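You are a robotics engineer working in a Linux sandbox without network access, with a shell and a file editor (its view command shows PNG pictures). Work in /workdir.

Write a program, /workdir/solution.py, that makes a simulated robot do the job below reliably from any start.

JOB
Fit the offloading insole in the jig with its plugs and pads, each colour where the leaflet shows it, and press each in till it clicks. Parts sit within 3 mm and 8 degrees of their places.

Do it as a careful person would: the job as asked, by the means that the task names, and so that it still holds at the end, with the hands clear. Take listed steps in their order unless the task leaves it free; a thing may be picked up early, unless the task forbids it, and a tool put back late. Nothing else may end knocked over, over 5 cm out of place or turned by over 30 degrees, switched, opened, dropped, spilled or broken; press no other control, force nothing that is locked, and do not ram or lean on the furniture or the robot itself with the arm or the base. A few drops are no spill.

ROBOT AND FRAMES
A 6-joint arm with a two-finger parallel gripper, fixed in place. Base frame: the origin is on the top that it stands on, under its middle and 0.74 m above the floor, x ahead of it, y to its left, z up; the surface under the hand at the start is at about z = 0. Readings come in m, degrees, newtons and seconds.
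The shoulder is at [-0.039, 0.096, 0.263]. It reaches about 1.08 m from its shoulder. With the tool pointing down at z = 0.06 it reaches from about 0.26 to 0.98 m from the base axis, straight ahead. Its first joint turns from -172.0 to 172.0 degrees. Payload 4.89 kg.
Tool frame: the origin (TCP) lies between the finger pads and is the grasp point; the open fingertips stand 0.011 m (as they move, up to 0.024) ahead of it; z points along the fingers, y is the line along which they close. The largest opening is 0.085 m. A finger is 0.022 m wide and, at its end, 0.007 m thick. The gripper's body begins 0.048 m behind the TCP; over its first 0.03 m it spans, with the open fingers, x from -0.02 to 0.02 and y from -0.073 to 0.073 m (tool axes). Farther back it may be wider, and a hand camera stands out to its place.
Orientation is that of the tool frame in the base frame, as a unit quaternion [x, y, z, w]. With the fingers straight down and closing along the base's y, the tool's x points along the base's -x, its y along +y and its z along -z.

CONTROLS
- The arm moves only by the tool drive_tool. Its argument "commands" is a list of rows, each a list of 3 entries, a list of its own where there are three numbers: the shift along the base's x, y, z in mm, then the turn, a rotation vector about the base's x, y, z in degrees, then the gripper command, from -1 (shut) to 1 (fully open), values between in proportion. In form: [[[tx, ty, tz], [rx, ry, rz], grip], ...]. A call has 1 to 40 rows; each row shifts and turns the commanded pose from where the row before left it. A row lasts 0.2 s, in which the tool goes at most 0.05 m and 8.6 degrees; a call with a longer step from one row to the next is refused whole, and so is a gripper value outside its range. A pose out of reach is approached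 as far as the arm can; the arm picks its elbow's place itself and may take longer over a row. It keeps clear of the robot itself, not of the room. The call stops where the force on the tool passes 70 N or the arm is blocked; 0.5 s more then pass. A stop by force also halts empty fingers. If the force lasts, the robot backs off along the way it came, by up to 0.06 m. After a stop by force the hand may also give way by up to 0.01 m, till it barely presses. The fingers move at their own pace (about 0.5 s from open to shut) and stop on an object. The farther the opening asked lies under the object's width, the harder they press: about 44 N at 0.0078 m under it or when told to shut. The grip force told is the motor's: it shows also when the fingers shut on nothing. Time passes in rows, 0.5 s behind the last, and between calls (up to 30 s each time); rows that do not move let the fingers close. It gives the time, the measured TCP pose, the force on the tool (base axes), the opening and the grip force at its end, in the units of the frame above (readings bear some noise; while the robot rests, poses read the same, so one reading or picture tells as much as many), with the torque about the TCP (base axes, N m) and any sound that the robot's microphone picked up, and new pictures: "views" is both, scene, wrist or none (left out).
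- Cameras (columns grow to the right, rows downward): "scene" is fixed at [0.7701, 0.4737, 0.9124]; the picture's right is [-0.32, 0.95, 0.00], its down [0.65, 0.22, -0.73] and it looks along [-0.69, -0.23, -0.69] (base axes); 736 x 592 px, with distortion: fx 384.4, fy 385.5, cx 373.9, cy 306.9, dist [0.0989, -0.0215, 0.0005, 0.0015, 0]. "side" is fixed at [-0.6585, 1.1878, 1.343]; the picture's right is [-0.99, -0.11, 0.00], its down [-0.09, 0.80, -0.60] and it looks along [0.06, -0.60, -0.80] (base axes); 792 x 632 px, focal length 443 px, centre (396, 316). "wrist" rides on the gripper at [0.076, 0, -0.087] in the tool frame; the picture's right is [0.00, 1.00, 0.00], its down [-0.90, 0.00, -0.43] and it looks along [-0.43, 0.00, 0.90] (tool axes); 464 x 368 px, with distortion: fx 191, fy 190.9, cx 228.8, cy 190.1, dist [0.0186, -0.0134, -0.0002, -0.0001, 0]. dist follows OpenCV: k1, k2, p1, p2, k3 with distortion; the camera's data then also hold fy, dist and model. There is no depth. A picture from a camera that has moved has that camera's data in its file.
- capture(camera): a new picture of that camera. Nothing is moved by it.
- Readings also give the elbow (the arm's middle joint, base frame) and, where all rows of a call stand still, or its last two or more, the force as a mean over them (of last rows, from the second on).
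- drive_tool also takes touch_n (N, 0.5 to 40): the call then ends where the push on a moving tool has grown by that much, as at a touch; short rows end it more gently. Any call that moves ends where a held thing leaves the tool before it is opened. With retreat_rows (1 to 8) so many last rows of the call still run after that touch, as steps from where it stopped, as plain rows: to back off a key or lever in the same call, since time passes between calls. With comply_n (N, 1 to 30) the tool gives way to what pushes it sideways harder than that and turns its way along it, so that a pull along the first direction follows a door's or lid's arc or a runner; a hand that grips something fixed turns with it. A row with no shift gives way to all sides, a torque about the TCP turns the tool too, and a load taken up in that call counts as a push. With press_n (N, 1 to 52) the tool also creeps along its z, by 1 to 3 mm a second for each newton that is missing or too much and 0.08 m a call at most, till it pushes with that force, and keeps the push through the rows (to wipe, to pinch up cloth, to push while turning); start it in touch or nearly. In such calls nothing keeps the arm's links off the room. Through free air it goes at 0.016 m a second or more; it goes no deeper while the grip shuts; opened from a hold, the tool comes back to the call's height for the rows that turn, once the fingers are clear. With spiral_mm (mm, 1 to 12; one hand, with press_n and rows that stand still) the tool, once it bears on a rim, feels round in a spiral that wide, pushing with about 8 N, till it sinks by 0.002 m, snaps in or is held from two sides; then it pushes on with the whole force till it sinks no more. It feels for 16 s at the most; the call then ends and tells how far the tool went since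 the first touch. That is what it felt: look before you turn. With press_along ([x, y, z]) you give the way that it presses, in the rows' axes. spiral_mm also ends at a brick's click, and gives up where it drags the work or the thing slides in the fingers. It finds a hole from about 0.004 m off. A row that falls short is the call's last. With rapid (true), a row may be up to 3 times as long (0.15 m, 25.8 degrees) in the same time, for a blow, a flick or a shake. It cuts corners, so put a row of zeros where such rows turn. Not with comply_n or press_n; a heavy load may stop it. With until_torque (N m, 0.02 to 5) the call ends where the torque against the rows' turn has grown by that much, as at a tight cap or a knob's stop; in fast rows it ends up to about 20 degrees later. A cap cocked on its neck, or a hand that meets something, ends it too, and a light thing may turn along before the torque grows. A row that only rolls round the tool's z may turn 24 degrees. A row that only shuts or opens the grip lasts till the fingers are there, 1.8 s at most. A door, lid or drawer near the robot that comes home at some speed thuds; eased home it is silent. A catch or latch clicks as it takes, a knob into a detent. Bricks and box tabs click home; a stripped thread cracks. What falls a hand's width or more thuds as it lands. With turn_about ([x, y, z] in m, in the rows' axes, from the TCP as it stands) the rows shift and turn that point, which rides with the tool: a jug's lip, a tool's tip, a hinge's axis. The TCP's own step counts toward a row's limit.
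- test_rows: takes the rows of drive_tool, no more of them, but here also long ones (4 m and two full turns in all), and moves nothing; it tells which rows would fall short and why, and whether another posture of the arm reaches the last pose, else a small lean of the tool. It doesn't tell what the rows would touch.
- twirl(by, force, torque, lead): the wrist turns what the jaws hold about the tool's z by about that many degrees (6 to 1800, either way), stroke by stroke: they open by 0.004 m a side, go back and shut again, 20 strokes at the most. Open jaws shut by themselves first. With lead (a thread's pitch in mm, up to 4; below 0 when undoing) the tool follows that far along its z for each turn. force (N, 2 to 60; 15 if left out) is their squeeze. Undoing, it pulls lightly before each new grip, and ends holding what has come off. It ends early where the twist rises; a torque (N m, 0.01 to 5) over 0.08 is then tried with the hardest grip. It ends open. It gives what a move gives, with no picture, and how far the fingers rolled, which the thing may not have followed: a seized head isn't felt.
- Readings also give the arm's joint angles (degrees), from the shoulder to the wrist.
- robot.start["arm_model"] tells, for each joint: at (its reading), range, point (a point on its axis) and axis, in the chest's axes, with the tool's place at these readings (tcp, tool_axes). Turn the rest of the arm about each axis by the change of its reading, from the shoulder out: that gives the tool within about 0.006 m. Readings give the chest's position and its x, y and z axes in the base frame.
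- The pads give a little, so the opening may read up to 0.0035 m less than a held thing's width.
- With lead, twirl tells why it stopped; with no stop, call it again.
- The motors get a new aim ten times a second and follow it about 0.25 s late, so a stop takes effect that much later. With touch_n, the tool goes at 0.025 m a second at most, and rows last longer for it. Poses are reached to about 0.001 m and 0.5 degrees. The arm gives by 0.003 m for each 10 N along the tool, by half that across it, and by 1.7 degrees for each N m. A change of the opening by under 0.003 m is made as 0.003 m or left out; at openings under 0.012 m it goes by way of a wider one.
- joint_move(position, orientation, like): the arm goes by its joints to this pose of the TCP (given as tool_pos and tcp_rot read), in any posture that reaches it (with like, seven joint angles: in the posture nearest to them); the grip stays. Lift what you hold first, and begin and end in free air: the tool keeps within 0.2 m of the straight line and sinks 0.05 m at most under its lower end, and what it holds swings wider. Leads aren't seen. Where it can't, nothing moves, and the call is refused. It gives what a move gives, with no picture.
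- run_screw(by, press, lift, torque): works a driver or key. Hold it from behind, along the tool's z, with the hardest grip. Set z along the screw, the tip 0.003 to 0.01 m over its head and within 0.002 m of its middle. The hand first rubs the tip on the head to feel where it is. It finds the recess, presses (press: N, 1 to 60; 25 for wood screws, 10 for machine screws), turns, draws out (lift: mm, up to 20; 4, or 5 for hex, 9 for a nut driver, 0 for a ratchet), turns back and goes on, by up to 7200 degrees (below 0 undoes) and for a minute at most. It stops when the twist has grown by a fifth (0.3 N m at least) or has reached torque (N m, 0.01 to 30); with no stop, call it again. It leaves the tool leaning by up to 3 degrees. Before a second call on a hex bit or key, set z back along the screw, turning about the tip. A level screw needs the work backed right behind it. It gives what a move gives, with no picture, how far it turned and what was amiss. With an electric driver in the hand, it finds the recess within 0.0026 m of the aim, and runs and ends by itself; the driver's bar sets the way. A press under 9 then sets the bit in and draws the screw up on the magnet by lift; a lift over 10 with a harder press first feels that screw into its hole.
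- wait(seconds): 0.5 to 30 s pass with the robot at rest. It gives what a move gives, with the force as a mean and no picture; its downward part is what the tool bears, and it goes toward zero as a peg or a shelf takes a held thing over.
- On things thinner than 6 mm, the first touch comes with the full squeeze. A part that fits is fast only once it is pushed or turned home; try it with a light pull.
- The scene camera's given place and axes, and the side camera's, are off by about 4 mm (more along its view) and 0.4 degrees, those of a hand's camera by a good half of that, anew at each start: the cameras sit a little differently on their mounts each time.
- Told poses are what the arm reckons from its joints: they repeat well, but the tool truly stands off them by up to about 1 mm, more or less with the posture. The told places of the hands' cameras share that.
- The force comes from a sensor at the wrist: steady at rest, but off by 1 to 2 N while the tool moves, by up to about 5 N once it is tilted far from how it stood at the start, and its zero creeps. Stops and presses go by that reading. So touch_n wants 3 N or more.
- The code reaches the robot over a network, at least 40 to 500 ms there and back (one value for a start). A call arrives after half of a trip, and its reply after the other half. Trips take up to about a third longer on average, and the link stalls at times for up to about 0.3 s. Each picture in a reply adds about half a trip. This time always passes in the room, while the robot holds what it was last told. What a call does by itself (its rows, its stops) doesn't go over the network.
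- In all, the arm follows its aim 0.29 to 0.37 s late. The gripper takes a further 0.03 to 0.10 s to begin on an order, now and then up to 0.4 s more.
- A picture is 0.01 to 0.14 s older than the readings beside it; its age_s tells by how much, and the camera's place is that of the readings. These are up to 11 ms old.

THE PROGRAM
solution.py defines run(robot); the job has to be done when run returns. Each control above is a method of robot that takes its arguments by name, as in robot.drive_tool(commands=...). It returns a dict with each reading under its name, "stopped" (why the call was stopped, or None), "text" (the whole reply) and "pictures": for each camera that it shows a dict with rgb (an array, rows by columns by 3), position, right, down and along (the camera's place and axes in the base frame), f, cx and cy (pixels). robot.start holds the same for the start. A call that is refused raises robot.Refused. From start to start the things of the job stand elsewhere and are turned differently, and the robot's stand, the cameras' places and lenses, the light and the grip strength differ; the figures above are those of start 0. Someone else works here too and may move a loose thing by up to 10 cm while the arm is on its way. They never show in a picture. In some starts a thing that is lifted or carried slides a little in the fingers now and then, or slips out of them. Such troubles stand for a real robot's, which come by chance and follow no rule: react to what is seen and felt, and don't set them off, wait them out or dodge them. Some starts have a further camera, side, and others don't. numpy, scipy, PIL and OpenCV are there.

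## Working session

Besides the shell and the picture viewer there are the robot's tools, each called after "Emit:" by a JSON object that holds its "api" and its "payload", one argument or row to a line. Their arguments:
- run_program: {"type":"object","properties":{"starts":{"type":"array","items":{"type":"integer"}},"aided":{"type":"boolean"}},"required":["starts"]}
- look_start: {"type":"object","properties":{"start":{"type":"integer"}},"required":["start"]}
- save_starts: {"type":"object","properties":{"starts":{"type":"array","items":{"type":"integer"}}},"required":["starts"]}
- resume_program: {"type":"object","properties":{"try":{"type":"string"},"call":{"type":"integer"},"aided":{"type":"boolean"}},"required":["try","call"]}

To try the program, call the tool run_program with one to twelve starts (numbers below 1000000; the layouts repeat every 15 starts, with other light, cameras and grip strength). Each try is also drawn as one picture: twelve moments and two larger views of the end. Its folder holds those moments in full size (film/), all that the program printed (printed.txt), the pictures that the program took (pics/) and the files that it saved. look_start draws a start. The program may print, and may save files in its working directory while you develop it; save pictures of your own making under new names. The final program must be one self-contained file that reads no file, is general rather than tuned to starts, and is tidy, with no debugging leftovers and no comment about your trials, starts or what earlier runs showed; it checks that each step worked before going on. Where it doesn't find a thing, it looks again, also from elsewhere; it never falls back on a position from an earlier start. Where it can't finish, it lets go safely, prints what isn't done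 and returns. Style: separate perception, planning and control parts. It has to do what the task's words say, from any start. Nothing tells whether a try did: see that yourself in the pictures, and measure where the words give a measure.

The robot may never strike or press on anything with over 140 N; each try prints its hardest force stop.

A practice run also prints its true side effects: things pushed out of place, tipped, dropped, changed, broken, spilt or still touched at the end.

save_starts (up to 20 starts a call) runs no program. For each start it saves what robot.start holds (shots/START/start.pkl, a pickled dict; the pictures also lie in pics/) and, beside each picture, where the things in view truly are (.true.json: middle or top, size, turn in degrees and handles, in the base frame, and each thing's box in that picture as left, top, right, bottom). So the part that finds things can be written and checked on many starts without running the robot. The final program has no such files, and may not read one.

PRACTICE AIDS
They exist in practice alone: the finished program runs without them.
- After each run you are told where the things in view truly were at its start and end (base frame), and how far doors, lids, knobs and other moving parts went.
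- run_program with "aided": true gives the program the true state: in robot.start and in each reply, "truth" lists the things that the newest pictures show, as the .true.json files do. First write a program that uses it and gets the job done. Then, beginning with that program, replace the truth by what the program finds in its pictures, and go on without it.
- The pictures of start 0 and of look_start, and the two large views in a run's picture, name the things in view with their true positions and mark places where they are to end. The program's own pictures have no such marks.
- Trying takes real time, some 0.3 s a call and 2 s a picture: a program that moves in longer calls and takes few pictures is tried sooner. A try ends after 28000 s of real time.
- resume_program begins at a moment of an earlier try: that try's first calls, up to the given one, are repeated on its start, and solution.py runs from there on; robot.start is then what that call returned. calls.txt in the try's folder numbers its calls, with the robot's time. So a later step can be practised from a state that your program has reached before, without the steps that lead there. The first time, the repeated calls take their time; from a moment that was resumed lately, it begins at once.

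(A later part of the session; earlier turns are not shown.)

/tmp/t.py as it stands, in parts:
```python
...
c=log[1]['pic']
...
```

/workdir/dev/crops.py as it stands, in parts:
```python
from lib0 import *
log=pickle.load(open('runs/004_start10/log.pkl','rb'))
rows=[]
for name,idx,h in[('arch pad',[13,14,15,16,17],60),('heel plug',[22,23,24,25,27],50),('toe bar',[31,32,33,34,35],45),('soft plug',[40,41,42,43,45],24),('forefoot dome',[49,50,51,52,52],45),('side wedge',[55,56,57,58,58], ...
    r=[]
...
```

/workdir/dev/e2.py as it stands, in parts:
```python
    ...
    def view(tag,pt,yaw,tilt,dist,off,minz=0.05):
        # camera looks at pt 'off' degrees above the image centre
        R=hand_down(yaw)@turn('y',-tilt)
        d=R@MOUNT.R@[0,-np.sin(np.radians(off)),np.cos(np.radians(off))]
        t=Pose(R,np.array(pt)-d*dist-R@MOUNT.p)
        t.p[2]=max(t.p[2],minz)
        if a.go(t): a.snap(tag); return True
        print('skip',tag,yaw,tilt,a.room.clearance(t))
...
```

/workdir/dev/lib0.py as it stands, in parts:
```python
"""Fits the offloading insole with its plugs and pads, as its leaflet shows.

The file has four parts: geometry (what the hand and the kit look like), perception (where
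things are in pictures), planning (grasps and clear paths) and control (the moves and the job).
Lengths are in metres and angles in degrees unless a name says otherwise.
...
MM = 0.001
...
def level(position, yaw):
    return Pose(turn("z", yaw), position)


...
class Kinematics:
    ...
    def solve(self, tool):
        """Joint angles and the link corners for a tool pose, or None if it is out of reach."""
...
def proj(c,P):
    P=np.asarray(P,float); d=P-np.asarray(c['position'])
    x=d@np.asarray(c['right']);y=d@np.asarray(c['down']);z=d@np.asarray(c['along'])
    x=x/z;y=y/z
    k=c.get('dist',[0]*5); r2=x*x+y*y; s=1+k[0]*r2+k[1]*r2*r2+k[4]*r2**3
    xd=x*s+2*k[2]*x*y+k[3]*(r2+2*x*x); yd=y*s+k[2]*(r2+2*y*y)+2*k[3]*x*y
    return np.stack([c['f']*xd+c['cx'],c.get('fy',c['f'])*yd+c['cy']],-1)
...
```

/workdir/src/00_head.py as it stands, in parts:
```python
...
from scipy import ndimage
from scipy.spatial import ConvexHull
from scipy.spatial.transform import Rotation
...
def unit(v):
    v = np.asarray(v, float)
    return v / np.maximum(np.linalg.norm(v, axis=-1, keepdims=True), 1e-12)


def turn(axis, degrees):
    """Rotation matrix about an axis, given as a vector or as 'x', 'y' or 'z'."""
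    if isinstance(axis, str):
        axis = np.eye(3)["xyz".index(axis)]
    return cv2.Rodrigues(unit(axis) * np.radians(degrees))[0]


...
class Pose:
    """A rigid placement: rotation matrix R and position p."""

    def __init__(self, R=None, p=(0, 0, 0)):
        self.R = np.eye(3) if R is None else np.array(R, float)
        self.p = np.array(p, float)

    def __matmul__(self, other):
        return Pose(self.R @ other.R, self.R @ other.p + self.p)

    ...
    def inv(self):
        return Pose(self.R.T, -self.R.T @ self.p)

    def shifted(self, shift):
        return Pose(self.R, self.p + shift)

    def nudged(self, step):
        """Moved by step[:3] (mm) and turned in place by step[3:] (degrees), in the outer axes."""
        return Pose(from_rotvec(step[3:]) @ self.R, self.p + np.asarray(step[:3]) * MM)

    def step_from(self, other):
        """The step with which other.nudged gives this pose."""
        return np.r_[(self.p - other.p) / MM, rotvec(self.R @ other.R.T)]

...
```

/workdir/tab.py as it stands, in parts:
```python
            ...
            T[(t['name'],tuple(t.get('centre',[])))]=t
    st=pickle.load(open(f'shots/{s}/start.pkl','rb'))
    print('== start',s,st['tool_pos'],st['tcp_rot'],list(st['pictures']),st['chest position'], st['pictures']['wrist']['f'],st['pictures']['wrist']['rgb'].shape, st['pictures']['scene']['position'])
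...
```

View /workdir/pics/v.png

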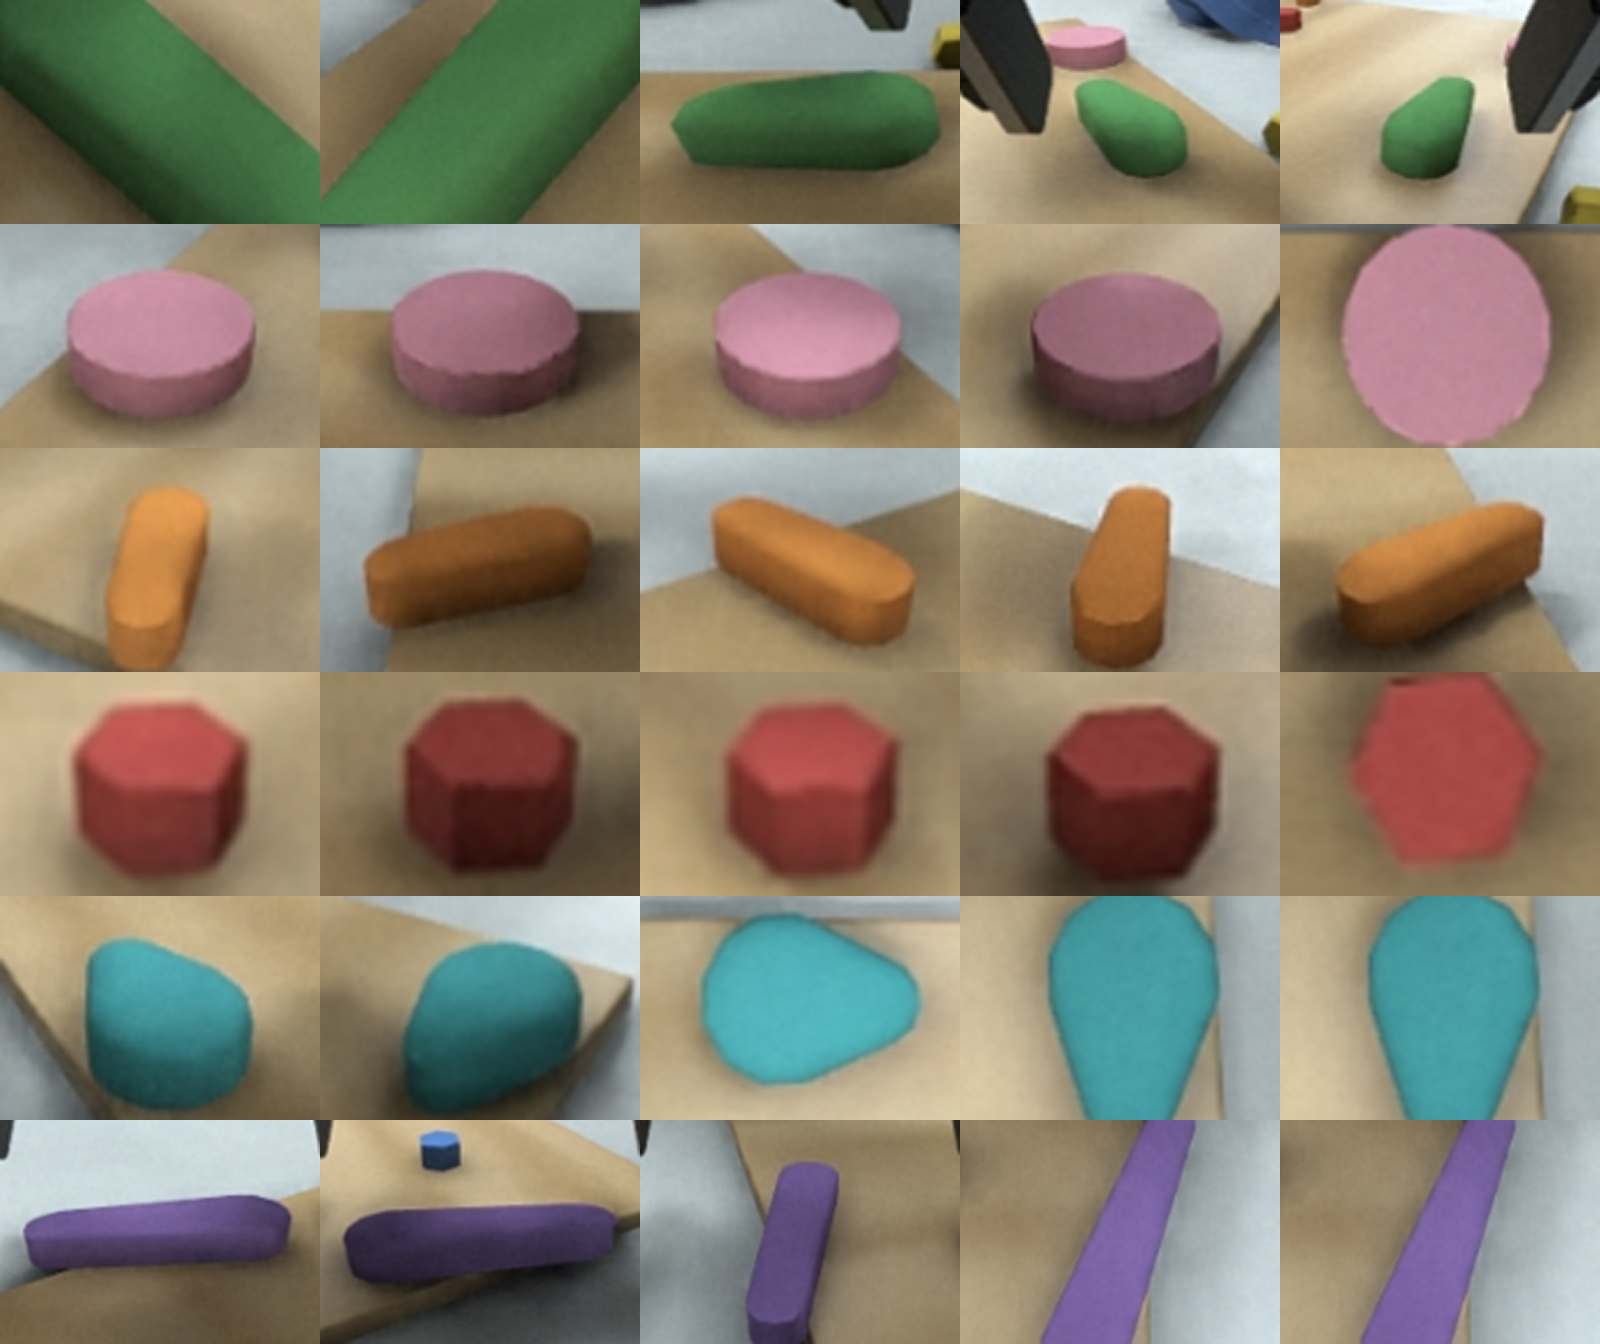

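```bash
cd /workdir
echo
```

```text
(no output)
```

Emit:
{"api": "save_starts", "payload": {
  "starts": [15,19,22,25,26,27,29,30,34,37,40,41,42,44,45,49,52,55,56,57]
}}

```text
shots/15: start.pkl, pics/000_scene.true.json, pics/000_wrist.true.json, pics/000_side.true.json
shots/19: start.pkl, pics/000_scene.true.json, pics/000_wrist.true.json, pics/000_side.true.json
shots/22: start.pkl, pics/000_scene.true.json, pics/000_wrist.true.json, pics/000_side.true.json
shots/25: start.pkl, pics/000_scene.true.json, pics/000_wrist.true.json, pics/000_side.true.json
shots/26: start.pkl, pics/000_scene.true.json, pics/000_wrist.true.json, pics/000_side.true.json
shots/27: start.pkl, pics/000_scene.true.json, pics/000_wrist.true.json, pics/000_side.true.json
shots/29: start.pkl, pics/000_scene.true.json, pics/000_wrist.true.json, pics/000_side.true.json
shots/30: start.pkl, pics/000_scene.true.json, pics/000_wrist.true.json, pics/000_side.true.json
shots/34: start.pkl, pics/000_scene.true.json, pics/000_wrist.true.json, pics/000_side.true.json
shots/37: start.pkl, pics/000_scene.true.json, pics/000_wrist.true.json, pics/000_side.true.json
shots/40: start.pkl, pics/000_scene.true.json, pics/000_wrist.true.json, pics/000_side.true.json
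shots/41: start.pkl, pics/000_scene.true.json, pics/000_wrist.true.json, pics/000_side.true.json
shots/42: start.pkl, pics/000_scene.true.json, pics/000_wrist.true.json, pics/000_side.true.json
shots/44: start.pkl, pics/000_scene.true.json, pics/000_wrist.true.json, pics/000_side.true.json
shots/45: start.pkl, pics/000_scene.true.json, pics/000_wrist.true.json, pics/000_side.true.json
shots/49: start.pkl, pics/000_scene.true.json, pics/000_wrist.true.json, pics/000_side.true.json
shots/52: start.pkl, pics/000_scene.true.json, pics/000_wrist.true.json, pics/000_side.true.json
shots/55: start.pkl, pics/000_scene.true.json, pics/000_wrist.true.json, pics/000_side.true.json
shots/56: start.pkl, pics/000_scene.true.json, pics/000_wrist.true.json, pics/000_side.true.json
shots/57: start.pkl, pics/000_scene.true.json, pics/000_wrist.true.json, pics/000_side.true.json
```

```bash
cd /workdir; python3 -c "import matplotlib; print(matplotlib.__version__)"; cat > dev/colstat.py <<'E'
from lib0 import *
import json,glob,os
np.set_printoptions(precision=2,suppress=True,linewidth=200)
D={}
ims=[]
for s in sorted(map(int,os.listdir('shots'))):
    st=pickle.load(open(f'shots/{s}/start.pkl','rb')); c=st['pictures']['wrist']; rgb=c['rgb'].astype(float)
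    T=[t for t in json.load(open(f'shots/{s}/pics/000_wrist.true.json'))['things'] if 'box' in t]
    I=[t for t in T if t['name']=='offloading insole']
    if s>14: ims.append(cv2.resize(c['rgb'][:230,:,::-1],None,fx=.7,fy=.7,interpolation=cv2.INTER_AREA))
    if not I: continue
    P=level([*I[0]['centre'][:2],.023],I[0]['yaw'])
    def col(pts):
        uv=proj(c,pts).reshape(-1,2); uv=uv[(uv>2).all(1)&(uv[:,0]<460)&(uv[:,1]<205)]
        if not len(uv): return None
        return np.median([cv2.getRectSubPix(c['rgb'],(3,3),tuple(map(float,u))).reshape(-1,3).mean(0) for u in uv],0)
    w=col(P(np.array([[-80,0,0],[-35,-4,0],[20,28,0],[20,-28,0],[90,25,0],[120,5,0]])*MM))
    tb=col(P(np.array([[x,y,-23] for x in(-100,0,100) for y in(-110,130)])*MM))
    if w is None or tb is None: continue
    f=lambda v:np.log(v[[0,2]]/v[1])
    print(s,w.round(),f(w),'tb',tb.round(),f(tb/w))
    for t in T:
        if 'plug' in t['name'] or t['name'] in('arch pad','side wedge','forefoot dome','toe bar') or 'board' in t['name'] or 'shorts' in t['name']:
            v=col(np.array(t['centre'])+[0,0,.003])
            if v is not None: D.setdefault(t['name'].replace('left ','').replace('right ',''),[]).append([*f(v/w),v.max()/w.max()])
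for k,v in D.items(): print(k,len(v),np.median(v,0),np.min(v,0),np.max(v,0))
cv2.imwrite('pics/v.png',np.vstack([np.hstack(ims[i:i+5]) for i in range(0,20,5)]))
for r in('003_start0','004_start10'):
    log=pickle.load(open(f'runs/{r}/log.pkl','rb'))
    print(r,[l['pic']['rgb'][340:,200:260].reshape(-1,3).mean(0).round(1).tolist() for l in log[:40:5]])
E
python3 dev/colstat.py
```

```text
0 [255. 194. 156.] [ 0.27 -0.22] tb [255. 203. 175.] [-0.04  0.07]
4 [242. 231. 214.] [ 0.05 -0.08] tb [227. 229. 226.] [-0.06  0.06]
7 [200. 208. 202.] [-0.04 -0.03] tb [194. 214. 220.] [-0.06  0.06]
8 [236. 222. 198.] [ 0.06 -0.12] tb [182. 180. 171.] [-0.05  0.07]
10 [197. 198. 188.] [-0.   -0.05] tb [194. 206. 209.] [-0.06  0.07]
11 [193. 184. 166.] [ 0.05 -0.1 ] tb [169. 170. 164.] [-0.06  0.07]
12 [196. 181. 161.] [ 0.08 -0.12] tb [188. 184. 175.] [-0.06  0.07]
14 [238. 240. 234.] [-0.01 -0.02] tb [227. 237. 244.] [-0.04  0.05]
15 [185. 181. 172.] [ 0.02 -0.05] tb [170. 173. 178.] [-0.04  0.08]
19 [219. 216. 200.] [ 0.01 -0.08] tb [196. 202. 198.] [-0.04  0.06]
22 [248. 237. 219.] [ 0.05 -0.08] tb [248. 249. 246.] [-0.05  0.07]
25 [204. 191. 175.] [ 0.07 -0.09] tb [199. 196. 193.] [-0.05  0.07]
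29 [203. 201. 201.] [ 0.01 -0.  ] tb [192. 200. 213.] [-0.05  0.07]
30 [207. 192. 172.] [ 0.08 -0.11] tb [200. 196. 187.] [-0.05  0.07]
34 [255. 237. 208.] [ 0.07 -0.13] tb [233. 224. 209.] [-0.03  0.06]
42 [226. 222. 210.] [ 0.02 -0.05] tb [226. 234. 237.] [-0.05  0.06]
44 [254. 233. 206.] [ 0.08 -0.12] tb [244. 226. 213.] [-0.01  0.06]
49 [188. 182. 174.] [ 0.03 -0.05] tb [179. 182. 186.] [-0.05  0.07]
52 [254. 254. 238.] [ 0.   -0.06] tb [251. 250. 244.] [0.   0.04]
55 [196. 202. 206.] [-0.03  0.02] tb [192. 207. 225.] [-0.04  0.06]
heel plug 3 [0.34 0.17 1.  ] [0.19 0.16 0.96] [0.35 0.18 1.02]
toe bar 9 [ 0.39 -0.59  1.04] [ 0.21 -0.66  0.93] [ 0.41 -0.55  1.15]
soft plug 12 [ 0.78 -0.01  0.92] [ 0.62 -0.08  0.74] [0.85 0.03 1.04]
medium plug 11 [ 0.09 -0.73  1.01] [-0.09 -0.86  0.56] [ 0.15 -0.57  1.14]
firm plug 13 [-0.37  0.42  0.86] [-0.44  0.34  0.66] [-0.19  0.48  1.11]
insole board 10 [ 0.12 -0.21  0.97] [ 0.08 -0.24  0.82] [ 0.16 -0.17  1.04]
side wedge 5 [0.2  0.51 0.96] [0.2  0.47 0.7 ] [0.23 0.54 1.  ]
forefoot dome 3 [-0.74  0.09  0.85] [-0.79  0.07  0.53] [-0.74  0.09  0.91]
arch pad 3 [-0.51 -0.43  0.79] [-0.51 -0.44  0.77] [-0.44 -0.42  0.81]
003_start0 [[43.5, 30.0, 22.8], [43.0, 29.6, 22.4], [50.1, 32.9, 23.8]]
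004_start10 [[34.1, 35.6, 35.9], [33.9, 35.4, 35.3], [41.3, 42.1, 41.2], [30.1, 27.4, 22.1], [39.2, 38.7, 36.3], [30.1, 30.5, 29.1], [37.2, 38.6, 37.9], [35.3, 32.6, 28.6]]Traceback (most recent call last):
  File "<string>", line 1, in <module>
    import matplotlib; print(matplotlib.__version__)
    ^^^^^^^^^^^^^^^^^
ModuleNotFoundError: No module named 'matplotlib'
```

View /workdir/pics/v.png

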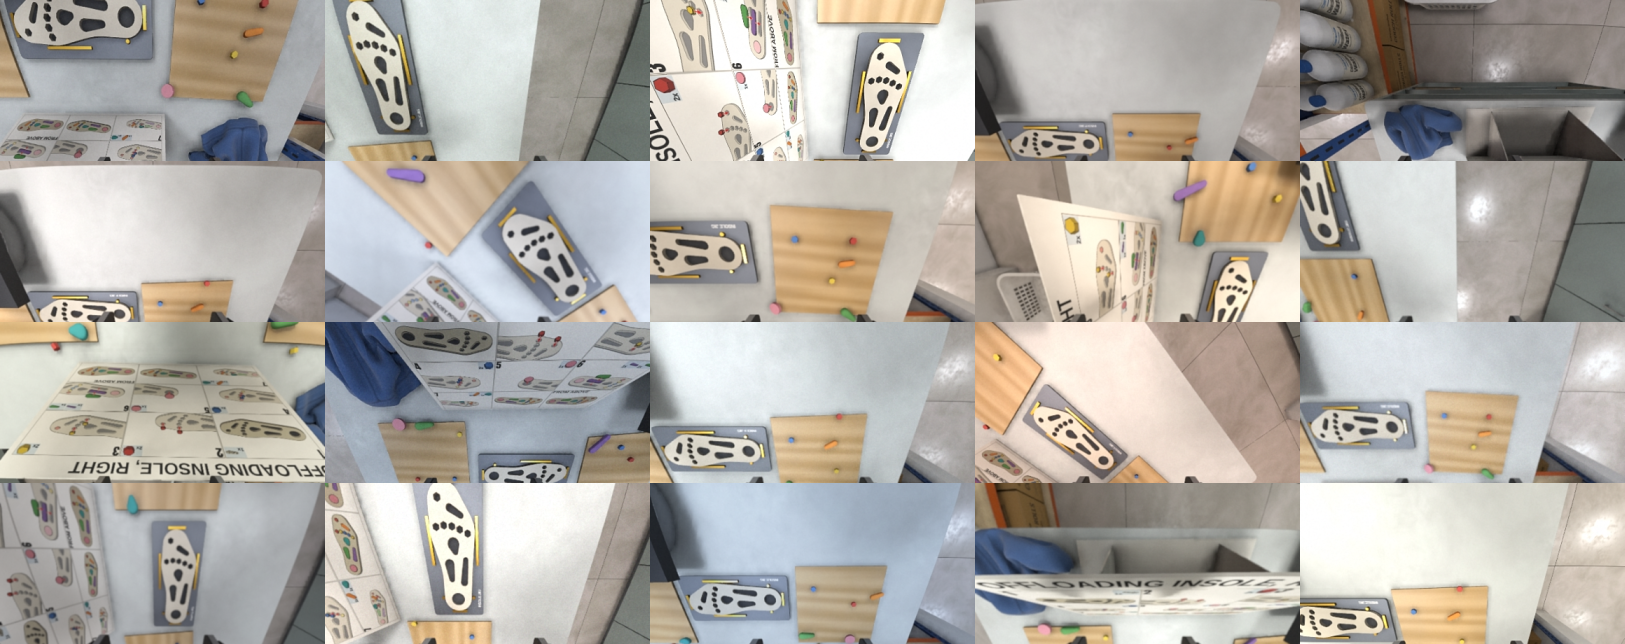

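```bash
cd /workdir
cat > src/10_kit.py <<'E'

# ======================================================================================
# Geometry: the hand and the kit
# ======================================================================================

MAX_OPENING = 0.085
FINGER_WIDTH = 0.022
FINGER_THICKNESS = 0.007


def fingertip_reach(opening):
    """How far the fingertips stand ahead of the TCP; they swing forward as the jaws close."""
    return float(np.interp(opening, [0, 0.014, 0.025, 0.04, 0.055, 0.07, 0.085],
                           [0.0236, 0.0238, 0.0235, 0.0222, 0.0196, 0.016, 0.0106]))


def rounded_outline(circles, corners, grow=0.0):
    """Anticlockwise convex outline round regular polygons, each given as (x, y, radius) in mm."""
    a = np.arange(corners) * 2 * np.pi / corners
    points = np.vstack([np.c_[x + (r + grow) * np.cos(a), y + (r + grow) * np.sin(a)] for x, y, r in circles])
    return points[ConvexHull(points).vertices] * MM


def at_height(outline, z):
    return np.c_[outline, np.full(len(outline), z)]


class Shape:
    """A convex part: an upright wall round an outline, under a crown that narrows to the top.

    Its frame lies in the middle of its underside and has the insole's axes when it is fitted.
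    """

    def __init__(self, circles, corners, wall, crown, play, symmetry, grips):
        outline = rounded_outline(circles, corners)
        self.middle = outline.mean(axis=0)
        self.outline = outline - self.middle
        self.pocket = rounded_outline(circles, corners, play) - self.middle
        self.wall = wall * MM
        layers = [(0, 1), (wall, 1), *crown]
        self.points = np.vstack([at_height(self.outline * scale, z * MM) for z, scale in layers])
        self.height = self.points[:, 2].max()
        self.centre = np.array([0, 0, self.height / 2])
        self.radius = np.linalg.norm(self.outline, axis=1).max()
        self.symmetry = symmetry
        self.grips = grips
        self.reversible = not crown

    def equivalents(self):
        """The turns about its axis after which the part looks the same."""
        return [Pose(turn("z", 360 * k / self.symmetry)) for k in range(self.symmetry)]


HEXAGON = Shape([(0, 0, 8)], 6, 10.4, [], 0.53, 6, [])
HEEL = Shape([(-108, 0, 18)], 24, 10.4, [], 0.4, 24, [])
ARCH = Shape([(-54, 12, 7), (-16, 14, 12)], 12, 10, [(14, 0.8), (17, 0.4)], 0.4, 1, [])
WEDGE = Shape([(-62, -20, 9.5), (-6, -27, 6.5)], 12, 10, [(12, 0.8), (13, 0.4)], 0.4, 1, [])
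DOME = Shape([(12, -3, 7), (29, 0, 14)], 12, 10, [(13, 0.8), (15, 0.4)], 0.4, 1, [])
TOE_BAR = Shape([(98, 2, 7.5), (84, -22, 6)], 12, 10, [(12, 0.8), (13, 0.4)], 0.4, 1, [])

SHAPE_OF = {"red": HEXAGON, "yellow": HEXAGON, "blue": HEXAGON, "pink": HEEL,
            "purple": WEDGE, "green": ARCH, "orange": TOE_BAR, "teal": DOME}

# Colours as log(red / green), log(blue / green) and brightness, all relative to the insole's.
TINTS = {"red": (0.78, -0.01, 0.9), "yellow": (0.09, -0.75, 1.0), "blue": (-0.39, 0.43, 0.85),
         "pink": (0.34, 0.17, 1.0), "purple": (0.2, 0.51, 0.95), "green": (-0.51, -0.43, 0.8),
         "orange": (0.4, -0.62, 1.05), "teal": (-0.74, 0.09, 0.85),
         "wood": (0.13, -0.23, 0.97), "insole": (0.0, 0.0, 1.0), "table": (-0.05, 0.07, 1.0),
         "jig": (-0.1, 0.2, 0.65)}
E
cat > src/20_see.py <<'E'

# ======================================================================================
# Perception: pictures and colours
# ======================================================================================

class View:
    """One picture with its camera; for the hand camera also the tool's pose and opening."""

    def __init__(self, picture):
        self.rgb = np.asarray(picture["rgb"], np.float32)
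        axes = np.array([picture["right"], picture["down"], picture["along"]]).T
        self.told = Pose(Rotation.from_matrix(axes).as_matrix(), picture["position"])
        self.camera = self.told
        self.focal = np.array([picture["f"], picture.get("fy", picture["f"])])
        self.centre = np.array([picture["cx"], picture["cy"]])
        self.dist = np.array(picture.get("dist", [0] * 5), float)
        self.size = np.array(self.rgb.shape[1::-1])
        self.tool = None
        self.opening = None
        self.labels = None

    def project(self, points, camera=None):
        """Pixels of points; those behind the camera or far off its axis land far outside."""
        camera = camera or self.camera
        q = (np.asarray(points, float) - camera.p) @ camera.R
        xy = q[..., :2] / np.maximum(q[..., 2:], 1e-4)
        x, y = xy[..., 0], xy[..., 1]
        k1, k2, p1, p2, k3 = self.dist
        r2 = np.minimum(x * x + y * y, 2.5)
        scale = 1 + r2 * (k1 + r2 * (k2 + r2 * k3))
        skew = 2 * (p1 * np.clip(y, -2, 2) + p2 * np.clip(x, -2, 2))
        return np.stack([x * (scale + skew) + p2 * r2, y * (scale + skew) + p1 * r2], -1) * self.focal + self.centre

    def rays(self, pixels):
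        K = np.array([[self.focal[0], 0, self.centre[0]], [0, self.focal[1], self.centre[1]], [0, 0, 1]])
        xy = cv2.undistortPoints(np.array(pixels, float).reshape(-1, 1, 2), K, self.dist).reshape(-1, 2)
        return unit(np.c_[xy, np.ones(len(xy))]) @ self.camera.R.T

    def on_plane(self, pixels, plane):
        """Where the pixels' rays meet the xy plane of a pose, or a level plane at a height."""
        plane = plane if isinstance(plane, Pose) else Pose(p=[0, 0, plane])
        rays, normal = self.rays(pixels), plane.R[:, 2]
        return self.camera.p + rays * ((plane.p - self.camera.p) @ normal / (rays @ normal))[:, None]

    def inside(self, pixels, margin=2):
        return ((pixels >= margin) & (pixels <= self.size - 1 - margin)).all(axis=-1)

    def sample(self, pixels, image=None, method=cv2.INTER_CUBIC):
        image = self.rgb if image is None else image
        grid = np.clip(np.atleast_2d(pixels), -9, 9999).astype(np.float32)
        values = cv2.remap(image, grid if grid.ndim == 3 else grid[None], None, method,
                           borderMode=cv2.BORDER_REPLICATE)
        return values if grid.ndim == 3 else values[0]

    def fill(self, solids, grow=0):
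        """Mask of the pixels covered by convex solids, each given by its corners."""
        mask = np.zeros(self.rgb.shape[:2], np.uint8)
        for corners in solids:
            ahead = corners[(corners - self.camera.p) @ self.camera.R[:, 2] > 0.005]
            if len(ahead) > 2:
                hull = cv2.convexHull(np.clip(self.project(ahead), -5000, 5000).astype(np.float32))
                cv2.fillConvexPoly(mask, np.round(hull * 16).astype(np.int32), 1, shift=4)
        return cv2.dilate(mask, np.ones((2 * grow + 1,) * 2, np.uint8))


class Palette:
    """Names each pixel's colour, in any shade, given what the insole looks like in this light."""

    NAMES = [*TINTS, "dark"]

    def __init__(self, white):
        self.white = np.asarray(white, float)
        samples, names = [], []
        for index, (red, blue, brightness) in enumerate(TINTS.values()):
            for shade in np.geomspace(0.1, 1.9, 110):
                for depth in (0.88, 1.0, 1.12):
                    depth *= 1 + 0.12 * max(0.0, -np.log(shade))
                    tint = np.exp(depth * np.array([red, 0, blue]))
                    samples.append(np.minimum(self.white * tint / tint.max() * brightness * shade, 255))
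                    names.append(index)
        cells = np.stack(np.meshgrid(*[np.arange(2.0, 256, 4)] * 3, indexing="ij"), -1).reshape(-1, 3)
        table = np.array(names, np.uint8)[cKDTree(self._hue_space(np.array(samples))).query(self._hue_space(cells))[1]]
        table[cells.max(axis=1) < 30] = self.index("dark")
        table[cells.min(axis=1) > 240] = self.index("table")
        self.table = table.reshape(64, 64, 64)

    @staticmethod
    def _hue_space(rgb):
        logs = np.log(rgb + 8)
        grey = logs.mean(axis=-1, keepdims=True)
        return logs - 0.6 * grey

    def index(self, name):
        return self.NAMES.index(name)

    def label(self, view):
        if view.labels is None:
            cells = np.clip(cv2.GaussianBlur(view.rgb, (0, 0), 0.7), 0, 255).astype(np.uint8) >> 2
            view.labels = self.table[cells[..., 0], cells[..., 1], cells[..., 2]]
        return view.labels

    def mask(self, view, colour):
        mask = (self.label(view) == self.index(colour)).astype(np.uint8)
        return cv2.morphologyEx(mask, cv2.MORPH_OPEN, np.ones((3, 3), np.uint8))
E
sed -i 's/from scipy.spatial import ConvexHull/from scipy.spatial import ConvexHull, cKDTree/' src/00_head.py
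cat src/00_head.py src/10_kit.py src/20_see.py > dev/lib1.py
cat > dev/labtest.py <<'E'
from lib1 import *
import pickle
COL=np.array([[255,0,0],[255,255,0],[0,0,255],[255,130,200],[150,0,200],[0,200,0],[255,128,0],[0,220,220],[120,100,70],[200,200,170],[160,160,160],[70,70,100],[0,0,0]],np.uint8)
rows=[]
for r,w,idx in[('003_start0',[240,178,140],[9,11,12,13,4]),('004_start10',[197,198,188],[15,32,53,55,52])]:
    log=pickle.load(open(f'runs/{r}/log.pkl','rb')); pal=Palette(w)
    V=[View(log[i]['pic']) for i in idx]
    rows.append(np.hstack([v.rgb[:260,50:414].astype(np.uint8) for v in V])); rows.append(np.hstack([COL[pal.label(v)][:260,50:414] for v in V]))
cv2.imwrite('pics/v.png',np.vstack(rows)[...,::-1])
E
time python3 dev/labtest.py
```

```text
real	0m1.382s
user	0m1.381s
sys	0m0.143s
```

View /workdir/pics/v.png

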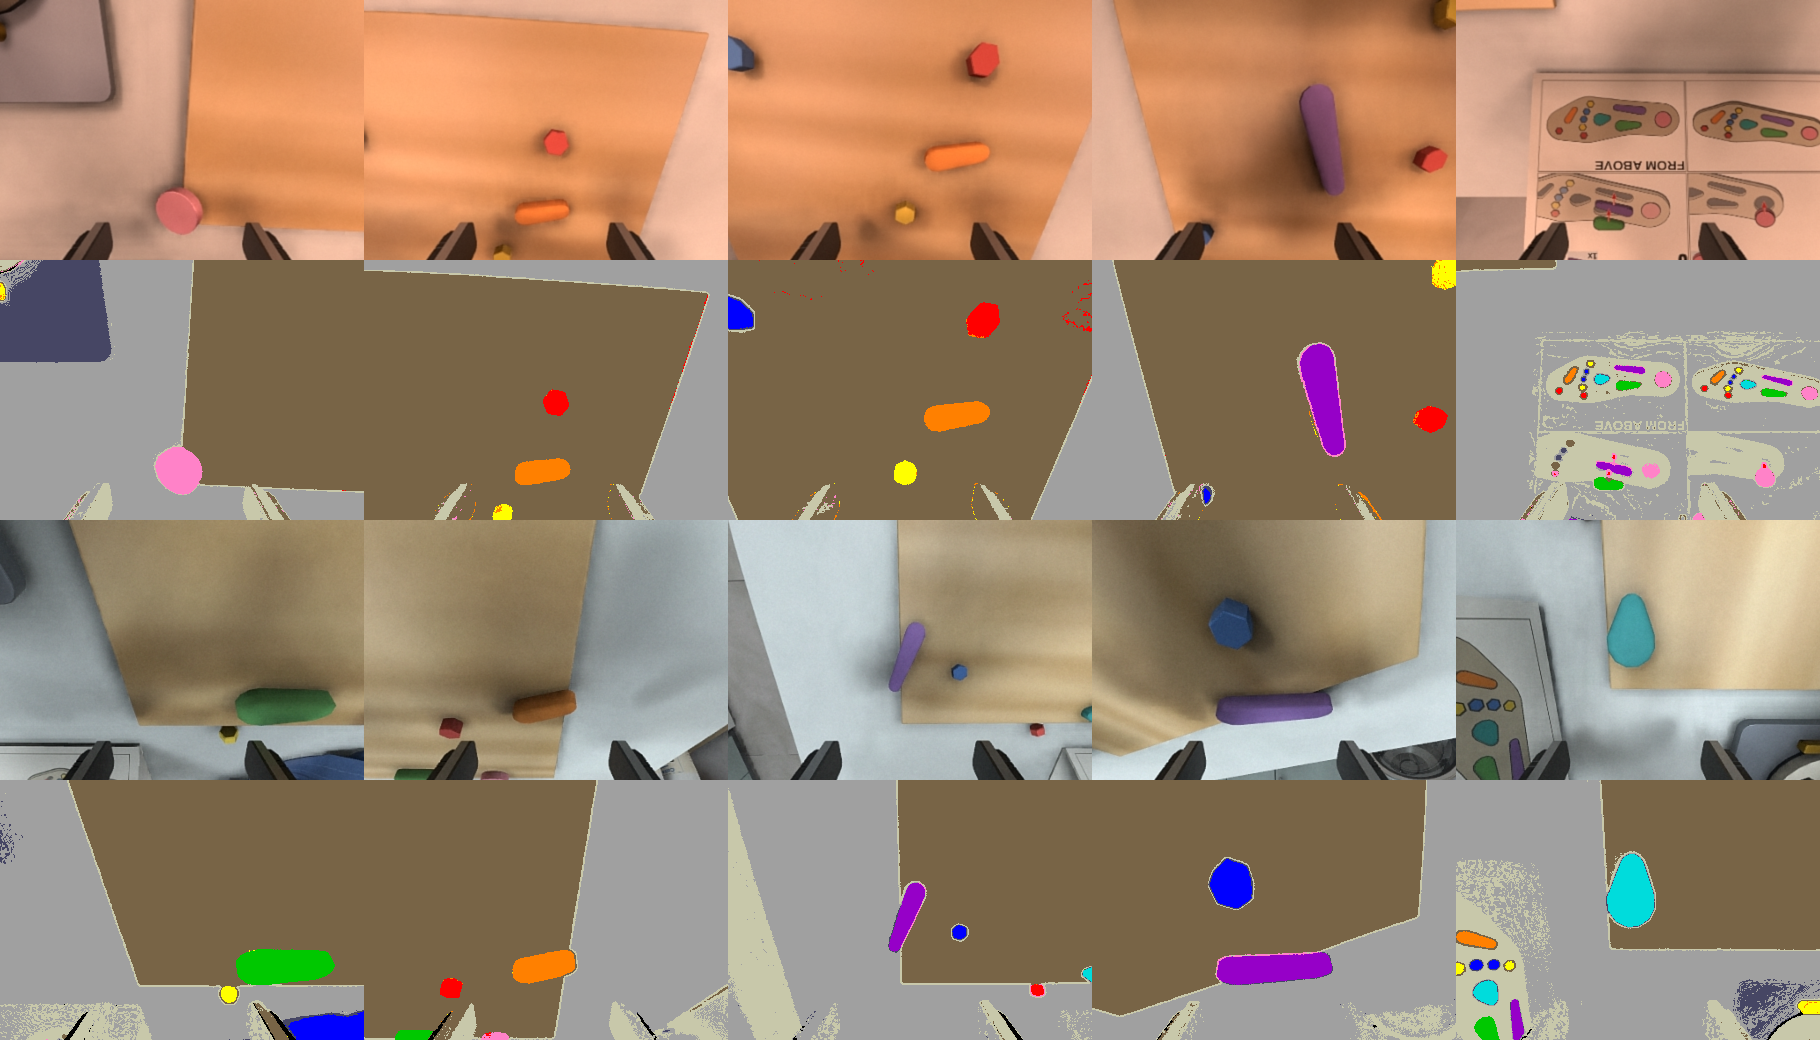

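```bash
cd /workdir; python3 - <<'E'
import re
s=open('src/20_see.py').read()
s=s.replace('''        for index, (red, blue, brightness) in enumerate(TINTS.values()):
            for shade in np.geomspace(0.1, 1.9, 110):''','''        for index, (name, (red, blue, brightness)) in enumerate(TINTS.items()):
            for shade in np.geomspace(0.1, 1.45 if name in SHAPE_OF else 1.9, 110):''')
open('src/20_see.py','w').write(s)
E
cat > src/22_fit.py <<'E'

# ======================================================================================
# Perception: outlines and pose fitting
# ======================================================================================

@dataclass
class Blob:
    """A connected patch of one colour."""
    view: View
    colour: str
    pixel: np.ndarray
    area: float
    hull: np.ndarray


def find_blobs(view, palette, colour, hidden=None, least=10):
    mask = palette.mask(view, colour)
    if hidden is not None:
        mask[hidden > 0] = 0
    count, regions, stats, centres = cv2.connectedComponentsWithStats(mask)
    blobs = []
    for k in range(1, count):
        if stats[k, cv2.CC_STAT_AREA] >= least:
            hull = cv2.convexHull(np.argwhere(regions == k)[:, ::-1].astype(np.float32))[:, 0]
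            blobs.append(Blob(view, colour, centres[k], float(stats[k, cv2.CC_STAT_AREA]), hull))
    return blobs


def along_polygon(polygon, spacing):
    """Evenly spaced points round an anticlockwise polygon, and their outward normals."""
    closed = np.vstack([polygon, polygon[:1]])
    run = np.r_[0, np.cumsum(np.linalg.norm(np.diff(closed, axis=0), axis=1))]
    at = np.linspace(0, run[-1], max(12, int(run[-1] / spacing)), endpoint=False)
    point = lambda s: np.c_[np.interp(s % run[-1], run, closed[:, 0]), np.interp(s % run[-1], run, closed[:, 1])]
    tangent = unit(point(at + 1.5 * spacing) - point(at - 1.5 * spacing))
    return point(at), np.c_[tangent[:, 1], -tangent[:, 0]]


class Outline:
    """A blob's border to a fraction of a pixel, with the uncertainty of each point."""

    def __init__(self, blob, hidden=None):
        self.view = view = blob.view
        self.blob = blob
        points, normals = along_polygon(blob.hull, 1.3)
        points = points + 0.5 * normals
        for _ in range(2):
            offset, sigma = self._cross(points, normals)
            points = points + offset[:, None] * normals
        keep = (sigma < 1.0) & view.inside(points, 4)
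        if hidden is not None:
            keep &= view.sample(points, hidden, cv2.INTER_NEAREST) == 0
        self.points, self.sigma = points[keep], sigma[keep]
        self.seen = keep.mean()

    def _cross(self, points, normals):
        """Where the part's colour is half mixed with what lies behind, whatever the shading."""
        steps = np.arange(-3.0, 3.01, 0.25)
        profile = self.view.sample(points[:, None] + steps[None, :, None] * normals[:, None])
        inner, outer = profile[:, 2:6].mean(axis=1), profile[:, -4:].mean(axis=1)
        spread = 9 * np.eye(3) + 0.04 * inner[:, :, None] * inner[:, None] + 0.005 * outer[:, :, None] * outer[:, None]
        weights = np.linalg.solve(spread, (outer - inner)[..., None])[..., 0]
        contrast = np.maximum((weights * (outer - inner)).sum(axis=1), 1e-6)
        mix = np.einsum("nsc,nc->ns", profile - inner[:, None], weights) / contrast[:, None] - 0.5
        rises = (mix[:, :-1] <= 0) & (mix[:, 1:] > 0)
        k, rows = np.argmin(np.where(rises, np.abs(steps[:-1] + 0.125), 9), axis=1), np.arange(len(points))
        offset = steps[k] - 0.25 * mix[rows, k] / np.maximum(mix[rows, k + 1] - mix[rows, k], 1e-6)
        found = rises[rows, k] & (np.abs(offset) < 2)
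        return np.where(found, offset, 0), np.where(found, np.hypot(0.12, 1.2 / np.sqrt(contrast)), 9)

    def errors(self, shape, pose):
        """Distances (in sigmas) of the border from the shape's silhouette, and their gradient."""
        corners = pose(shape.points)
        pixels = self.view.project(corners)
        first = cv2.convexHull(pixels.astype(np.float32), returnPoints=False)[:, 0]
        second = np.roll(first, -1)
        edge = pixels[second] - pixels[first]
        length = np.maximum(np.hypot(edge[:, 0], edge[:, 1]), 1e-6)
        normal = np.c_[edge[:, 1], -edge[:, 0]] / length[:, None]
        beyond = self.points @ normal.T - (pixels[first] * normal).sum(axis=1)
        k = np.argmax(beyond, axis=1)
        share = np.clip(((self.points - pixels[first[k]]) * edge[k]).sum(axis=1) / length[k] ** 2, 0, 1)[:, None]
        places = corners[first[k]] * (1 - share) + corners[second[k]] * share
        slope = pixel_slope(self.view, places, normal[k], pose.p)
        return beyond[np.arange(len(k)), k] / self.sigma, slope / self.sigma[:, None]


def pixel_slope(view, places, normals, pivot):
    """Pixels that points move along image normals for each mm and degree of a step about a pivot."""
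    q = (places - view.camera.p) @ view.camera.R
    scaled = normals * view.focal / q[:, 2:]
    pull = np.c_[scaled, -(scaled * q[:, :2]).sum(axis=1) / q[:, 2]] @ view.camera.R.T
    return np.c_[pull * MM, np.radians(np.cross(places - pivot, pull))]


def belief(sigmas, axes=None):
    """Information matrix for a pose known to these mm and degrees along and about some axes."""
    frame = np.kron(np.eye(2), np.eye(3) if axes is None else axes)
    return frame @ np.diag(1.0 / np.square(sigmas)) @ frame.T


@dataclass
class Fit:
    pose: Pose
    misfit: float
    information: np.ndarray


def fit_pose(errors, start, prior, rounds=12, expected=None):
    """Robust Gauss-Newton fit of a pose, held near the expected one by the prior information."""
    pose, expected = start, expected or start
    for k in range(rounds):
        error, slope = errors(pose)
        scale = max(1.5, 1.5 * np.median(np.abs(error))) if len(error) else 1.0
        weight = 0.25 / (1 + (error / scale) ** 2) / (scale / 1.5) ** 2
        information = (slope.T * weight) @ slope
        step = np.linalg.solve(information + prior + 1e-3 * np.eye(6),
                               slope.T @ (weight * error) - prior @ pose.step_from(expected))
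        pose = pose.nudged(step / max(1.0, np.abs(step[:3]).max() / 8, np.abs(step[3:]).max() / 15))
        if np.abs(step).max() < 0.02:
            break
    misfit = float(np.mean(np.log1p((error / 1.5) ** 2))) if len(error) else 9.0
    return Fit(pose, misfit, information)


def fit_shape(shape, outlines, start, prior, rounds=12, expected=None):
    def errors(pose):
        each = [outline.errors(shape, pose) for outline in outlines]
        return np.concatenate([e for e, _ in each]), np.vstack([s for _, s in each])
    return fit_pose(errors, start, prior, rounds, expected)
E
cat src/00_head.py src/10_kit.py src/20_see.py src/22_fit.py > dev/lib1.py
cat > dev/fit_parts.py <<'E'
from lib1 import *
import pickle,copy
from scipy.optimize import least_squares
np.set_printoptions(precision=2,suppress=True,linewidth=200)
MOUNT = Pose(Rotation.from_matrix(np.array([[0, 1, 0], [-0.9026, 0, -0.4305], [-0.4305, 0, 0.9026]]).T).as_matrix(), [0.0758, -0.0006, -0.0856])
log=pickle.load(open('runs/004_start10/log.pkl','rb')); pal=Palette([197,198,188])
FIX=MOUNT.inv()@MOUNT.nudged([.66,.96,-2.73,.05,-.02,.12])
ims=[]
for name,col,idx in[('soft plug','red',range(40,47)),('heel plug','pink',range(22,29)),('arch pad','green',range(13,20)),('toe bar','orange',range(31,38)),('forefoot dome','teal',range(48,54)),('side wedge','purple',range(53,59))]:
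    sh=copy.copy(SHAPE_OF[col]); O=[]
    t=min([t for t in log[idx[-2]]['truth'] if t['name']==name],key=lambda t:np.linalg.norm(t['centre']-log[idx[-2]]['p']))
    for i in idx:
        v=View(log[i]['pic']); v.camera=v.told@FIX; uv=v.project(t['centre'])
        B=[b for b in find_blobs(v,pal,col) if np.linalg.norm(b.pixel-uv)<25 and b.pixel[1]<212]
        if B: O.append(Outline(max(B,key=lambda b:b.area)))
    f=fit_shape(sh,O,level([*t['centre'][:2],.008],t['yaw']),belief([20,20,20,1,1,30]),30)
    print(name,len(O),f.pose.p/MM,f.pose.yaw,t['yaw'],f.misfit)
    best=None
    for nl in ([0,1] if sh.reversible else [1,2,3]):
        H=sh.height/MM
        x0=np.r_[np.zeros(6),1,10,np.array([[10+(H-10)*np.sin((k+1)/nl*np.pi/2),1-(0.6 if not sh.reversible else .05)*(k+1)/nl] for k in range(nl)]).ravel()]
        ns=len(x0); x0=np.r_[x0,np.zeros(3*len(O))]; base=[o.view.told@FIX for o in O]
        def res(x):
            sh.points=np.vstack([at_height(sh.outline*s*x[6],z*MM) for z,s in[(0,1),(x[7],1),*x[8:ns].reshape(-1,2)]])
            for k,o in enumerate(O): o.view.camera=base[k].shifted(x[ns+3*k:ns+3*k+3]*MM)
            e=np.concatenate([o.errors(sh,f.pose.nudged(x[:6]))[0] for o in O])
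            return np.r_[np.sign(e)*np.sqrt(np.log1p((e/1.5)**2))*1.5,x[ns:]/.1,x[3:5]/.1]
        s=least_squares(res,x0,max_nfev=40,x_scale='jac'); print('  ',nl,round(s.cost/len(s.fun),3),s.x[:3],s.x[5].round(1),'scale',s.x[6].round(3),s.x[7:ns])
    res(s.x); r=[]
    for o in (O+O)[:6]:
        c=o.blob.pixel; h=np.ptp(o.points,axis=0).max()*.6+3; k=140/h
        M=np.array([[k,0,140-k*c[0]],[0,k,100-k*c[1]]]); im=cv2.warpAffine(o.view.rgb,M,(280,200),flags=cv2.INTER_CUBIC).clip(0,255).astype(np.uint8)
        cv2.polylines(im,[cv2.convexHull((o.view.project(f.pose.nudged(s.x[:6])(sh.points))@M[:,:2].T+M[:,2]).round().astype(np.int32))],True,(255,255,255),1)
        for q in o.points@M[:,:2].T+M[:,2]: cv2.circle(im,tuple(q.round().astype(int).tolist()),1,(0,0,0),-1)
        r.append(im)
    ims.append(np.hstack(r))
cv2.imwrite('pics/v.png',np.vstack(ims)[...,::-1])
E
time python3 dev/fit_parts.py
```

```text
soft plug 7 [240.66 601.79   7.61] 95.23002599906324 96.0 1.1031407002116778
   0 0.406 [0.03 0.03 0.81] 0.5 scale 1.014 [9.3]
   1 0.374 [0.03 0.03 0.83] 0.7 scale 1.016 [9.14 9.72 0.92]
heel plug 7 [376.72 605.63   7.59] 40.097206083454516 41.0 0.8425116863523504
   0 0.459 [-0.04  0.11  0.78] -1.2 scale 1.0 [9.45]
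   1 0.429 [-0.04  0.11  0.81] -1.3 scale 1.002 [ 9.26 10.15  0.94]
arch pad 4 [359.12 515.62   7.94] -88.06303905373706 -88.0 1.2062250071044913
   1 0.772 [-0.07  0.17  0.36] -0.1 scale 1.002 [ 9.42 13.91  0.77]
   2 0.772 [-0.07  0.17  0.36] -0.1 scale 1.002 [ 9.42 13.91  0.77 10.28 -0.13]
   3 0.51 [-0.03  0.18  0.36] -0.0 scale 1.002 [ 9.25 12.23  0.91 14.39  0.72 14.78  0.1 ]
toe bar 7 [213.48 670.89   7.78] -128.92002686524603 -129.0 1.1780646620618493
   1 0.825 [-0.1  -0.    0.47] 0.1 scale 1.003 [ 9.35 10.84  0.88]
   2 0.823 [-0.1  -0.01  0.47] 0.1 scale 1.003 [ 9.34 10.78  0.88 14.15  0.16]
   3 0.822 [-0.1  -0.    0.47] 0.1 scale 1.004 [ 9.32 10.63  0.9  11.12  0.82  9.16 -0.1 ]
forefoot dome 6 [380.06   4.21   8.33] 77.90242374861097 78.0 0.7204494035815712
   1 0.421 [-0.09 -0.04  0.27] -0.1 scale 0.995 [10.21 18.64 -0.03]
   2 0.262 [-0.05 -0.05  0.45] -0.1 scale 1.002 [ 9.13 11.26  0.91 15.13  0.01]
   3 0.262 [-0.05 -0.05  0.45] -0.1 scale 1.002 [ 9.13 11.26  0.91 13.92  0.59 14.54 -0.23]
side wedge 6 [ 315.11 -222.01    8.07] -15.672988692542926 -16.0 0.8080743702188202
   1 0.347 [ 0.1  -0.02  0.65] 0.0 scale 1.004 [ 9.25 10.6   0.89]
   2 0.342 [ 0.1  -0.03  0.64] 0.0 scale 1.003 [ 9.27 10.54  0.89 12.92  0.42]
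   3 0.342 [ 0.1  -0.03  0.64] 0.0 scale 1.003 [ 9.27 10.55  0.89 12.78  0.45 13.    0.4 ]
real	0m13.695s
user	0m25.048s
sys	0m0.310s
```

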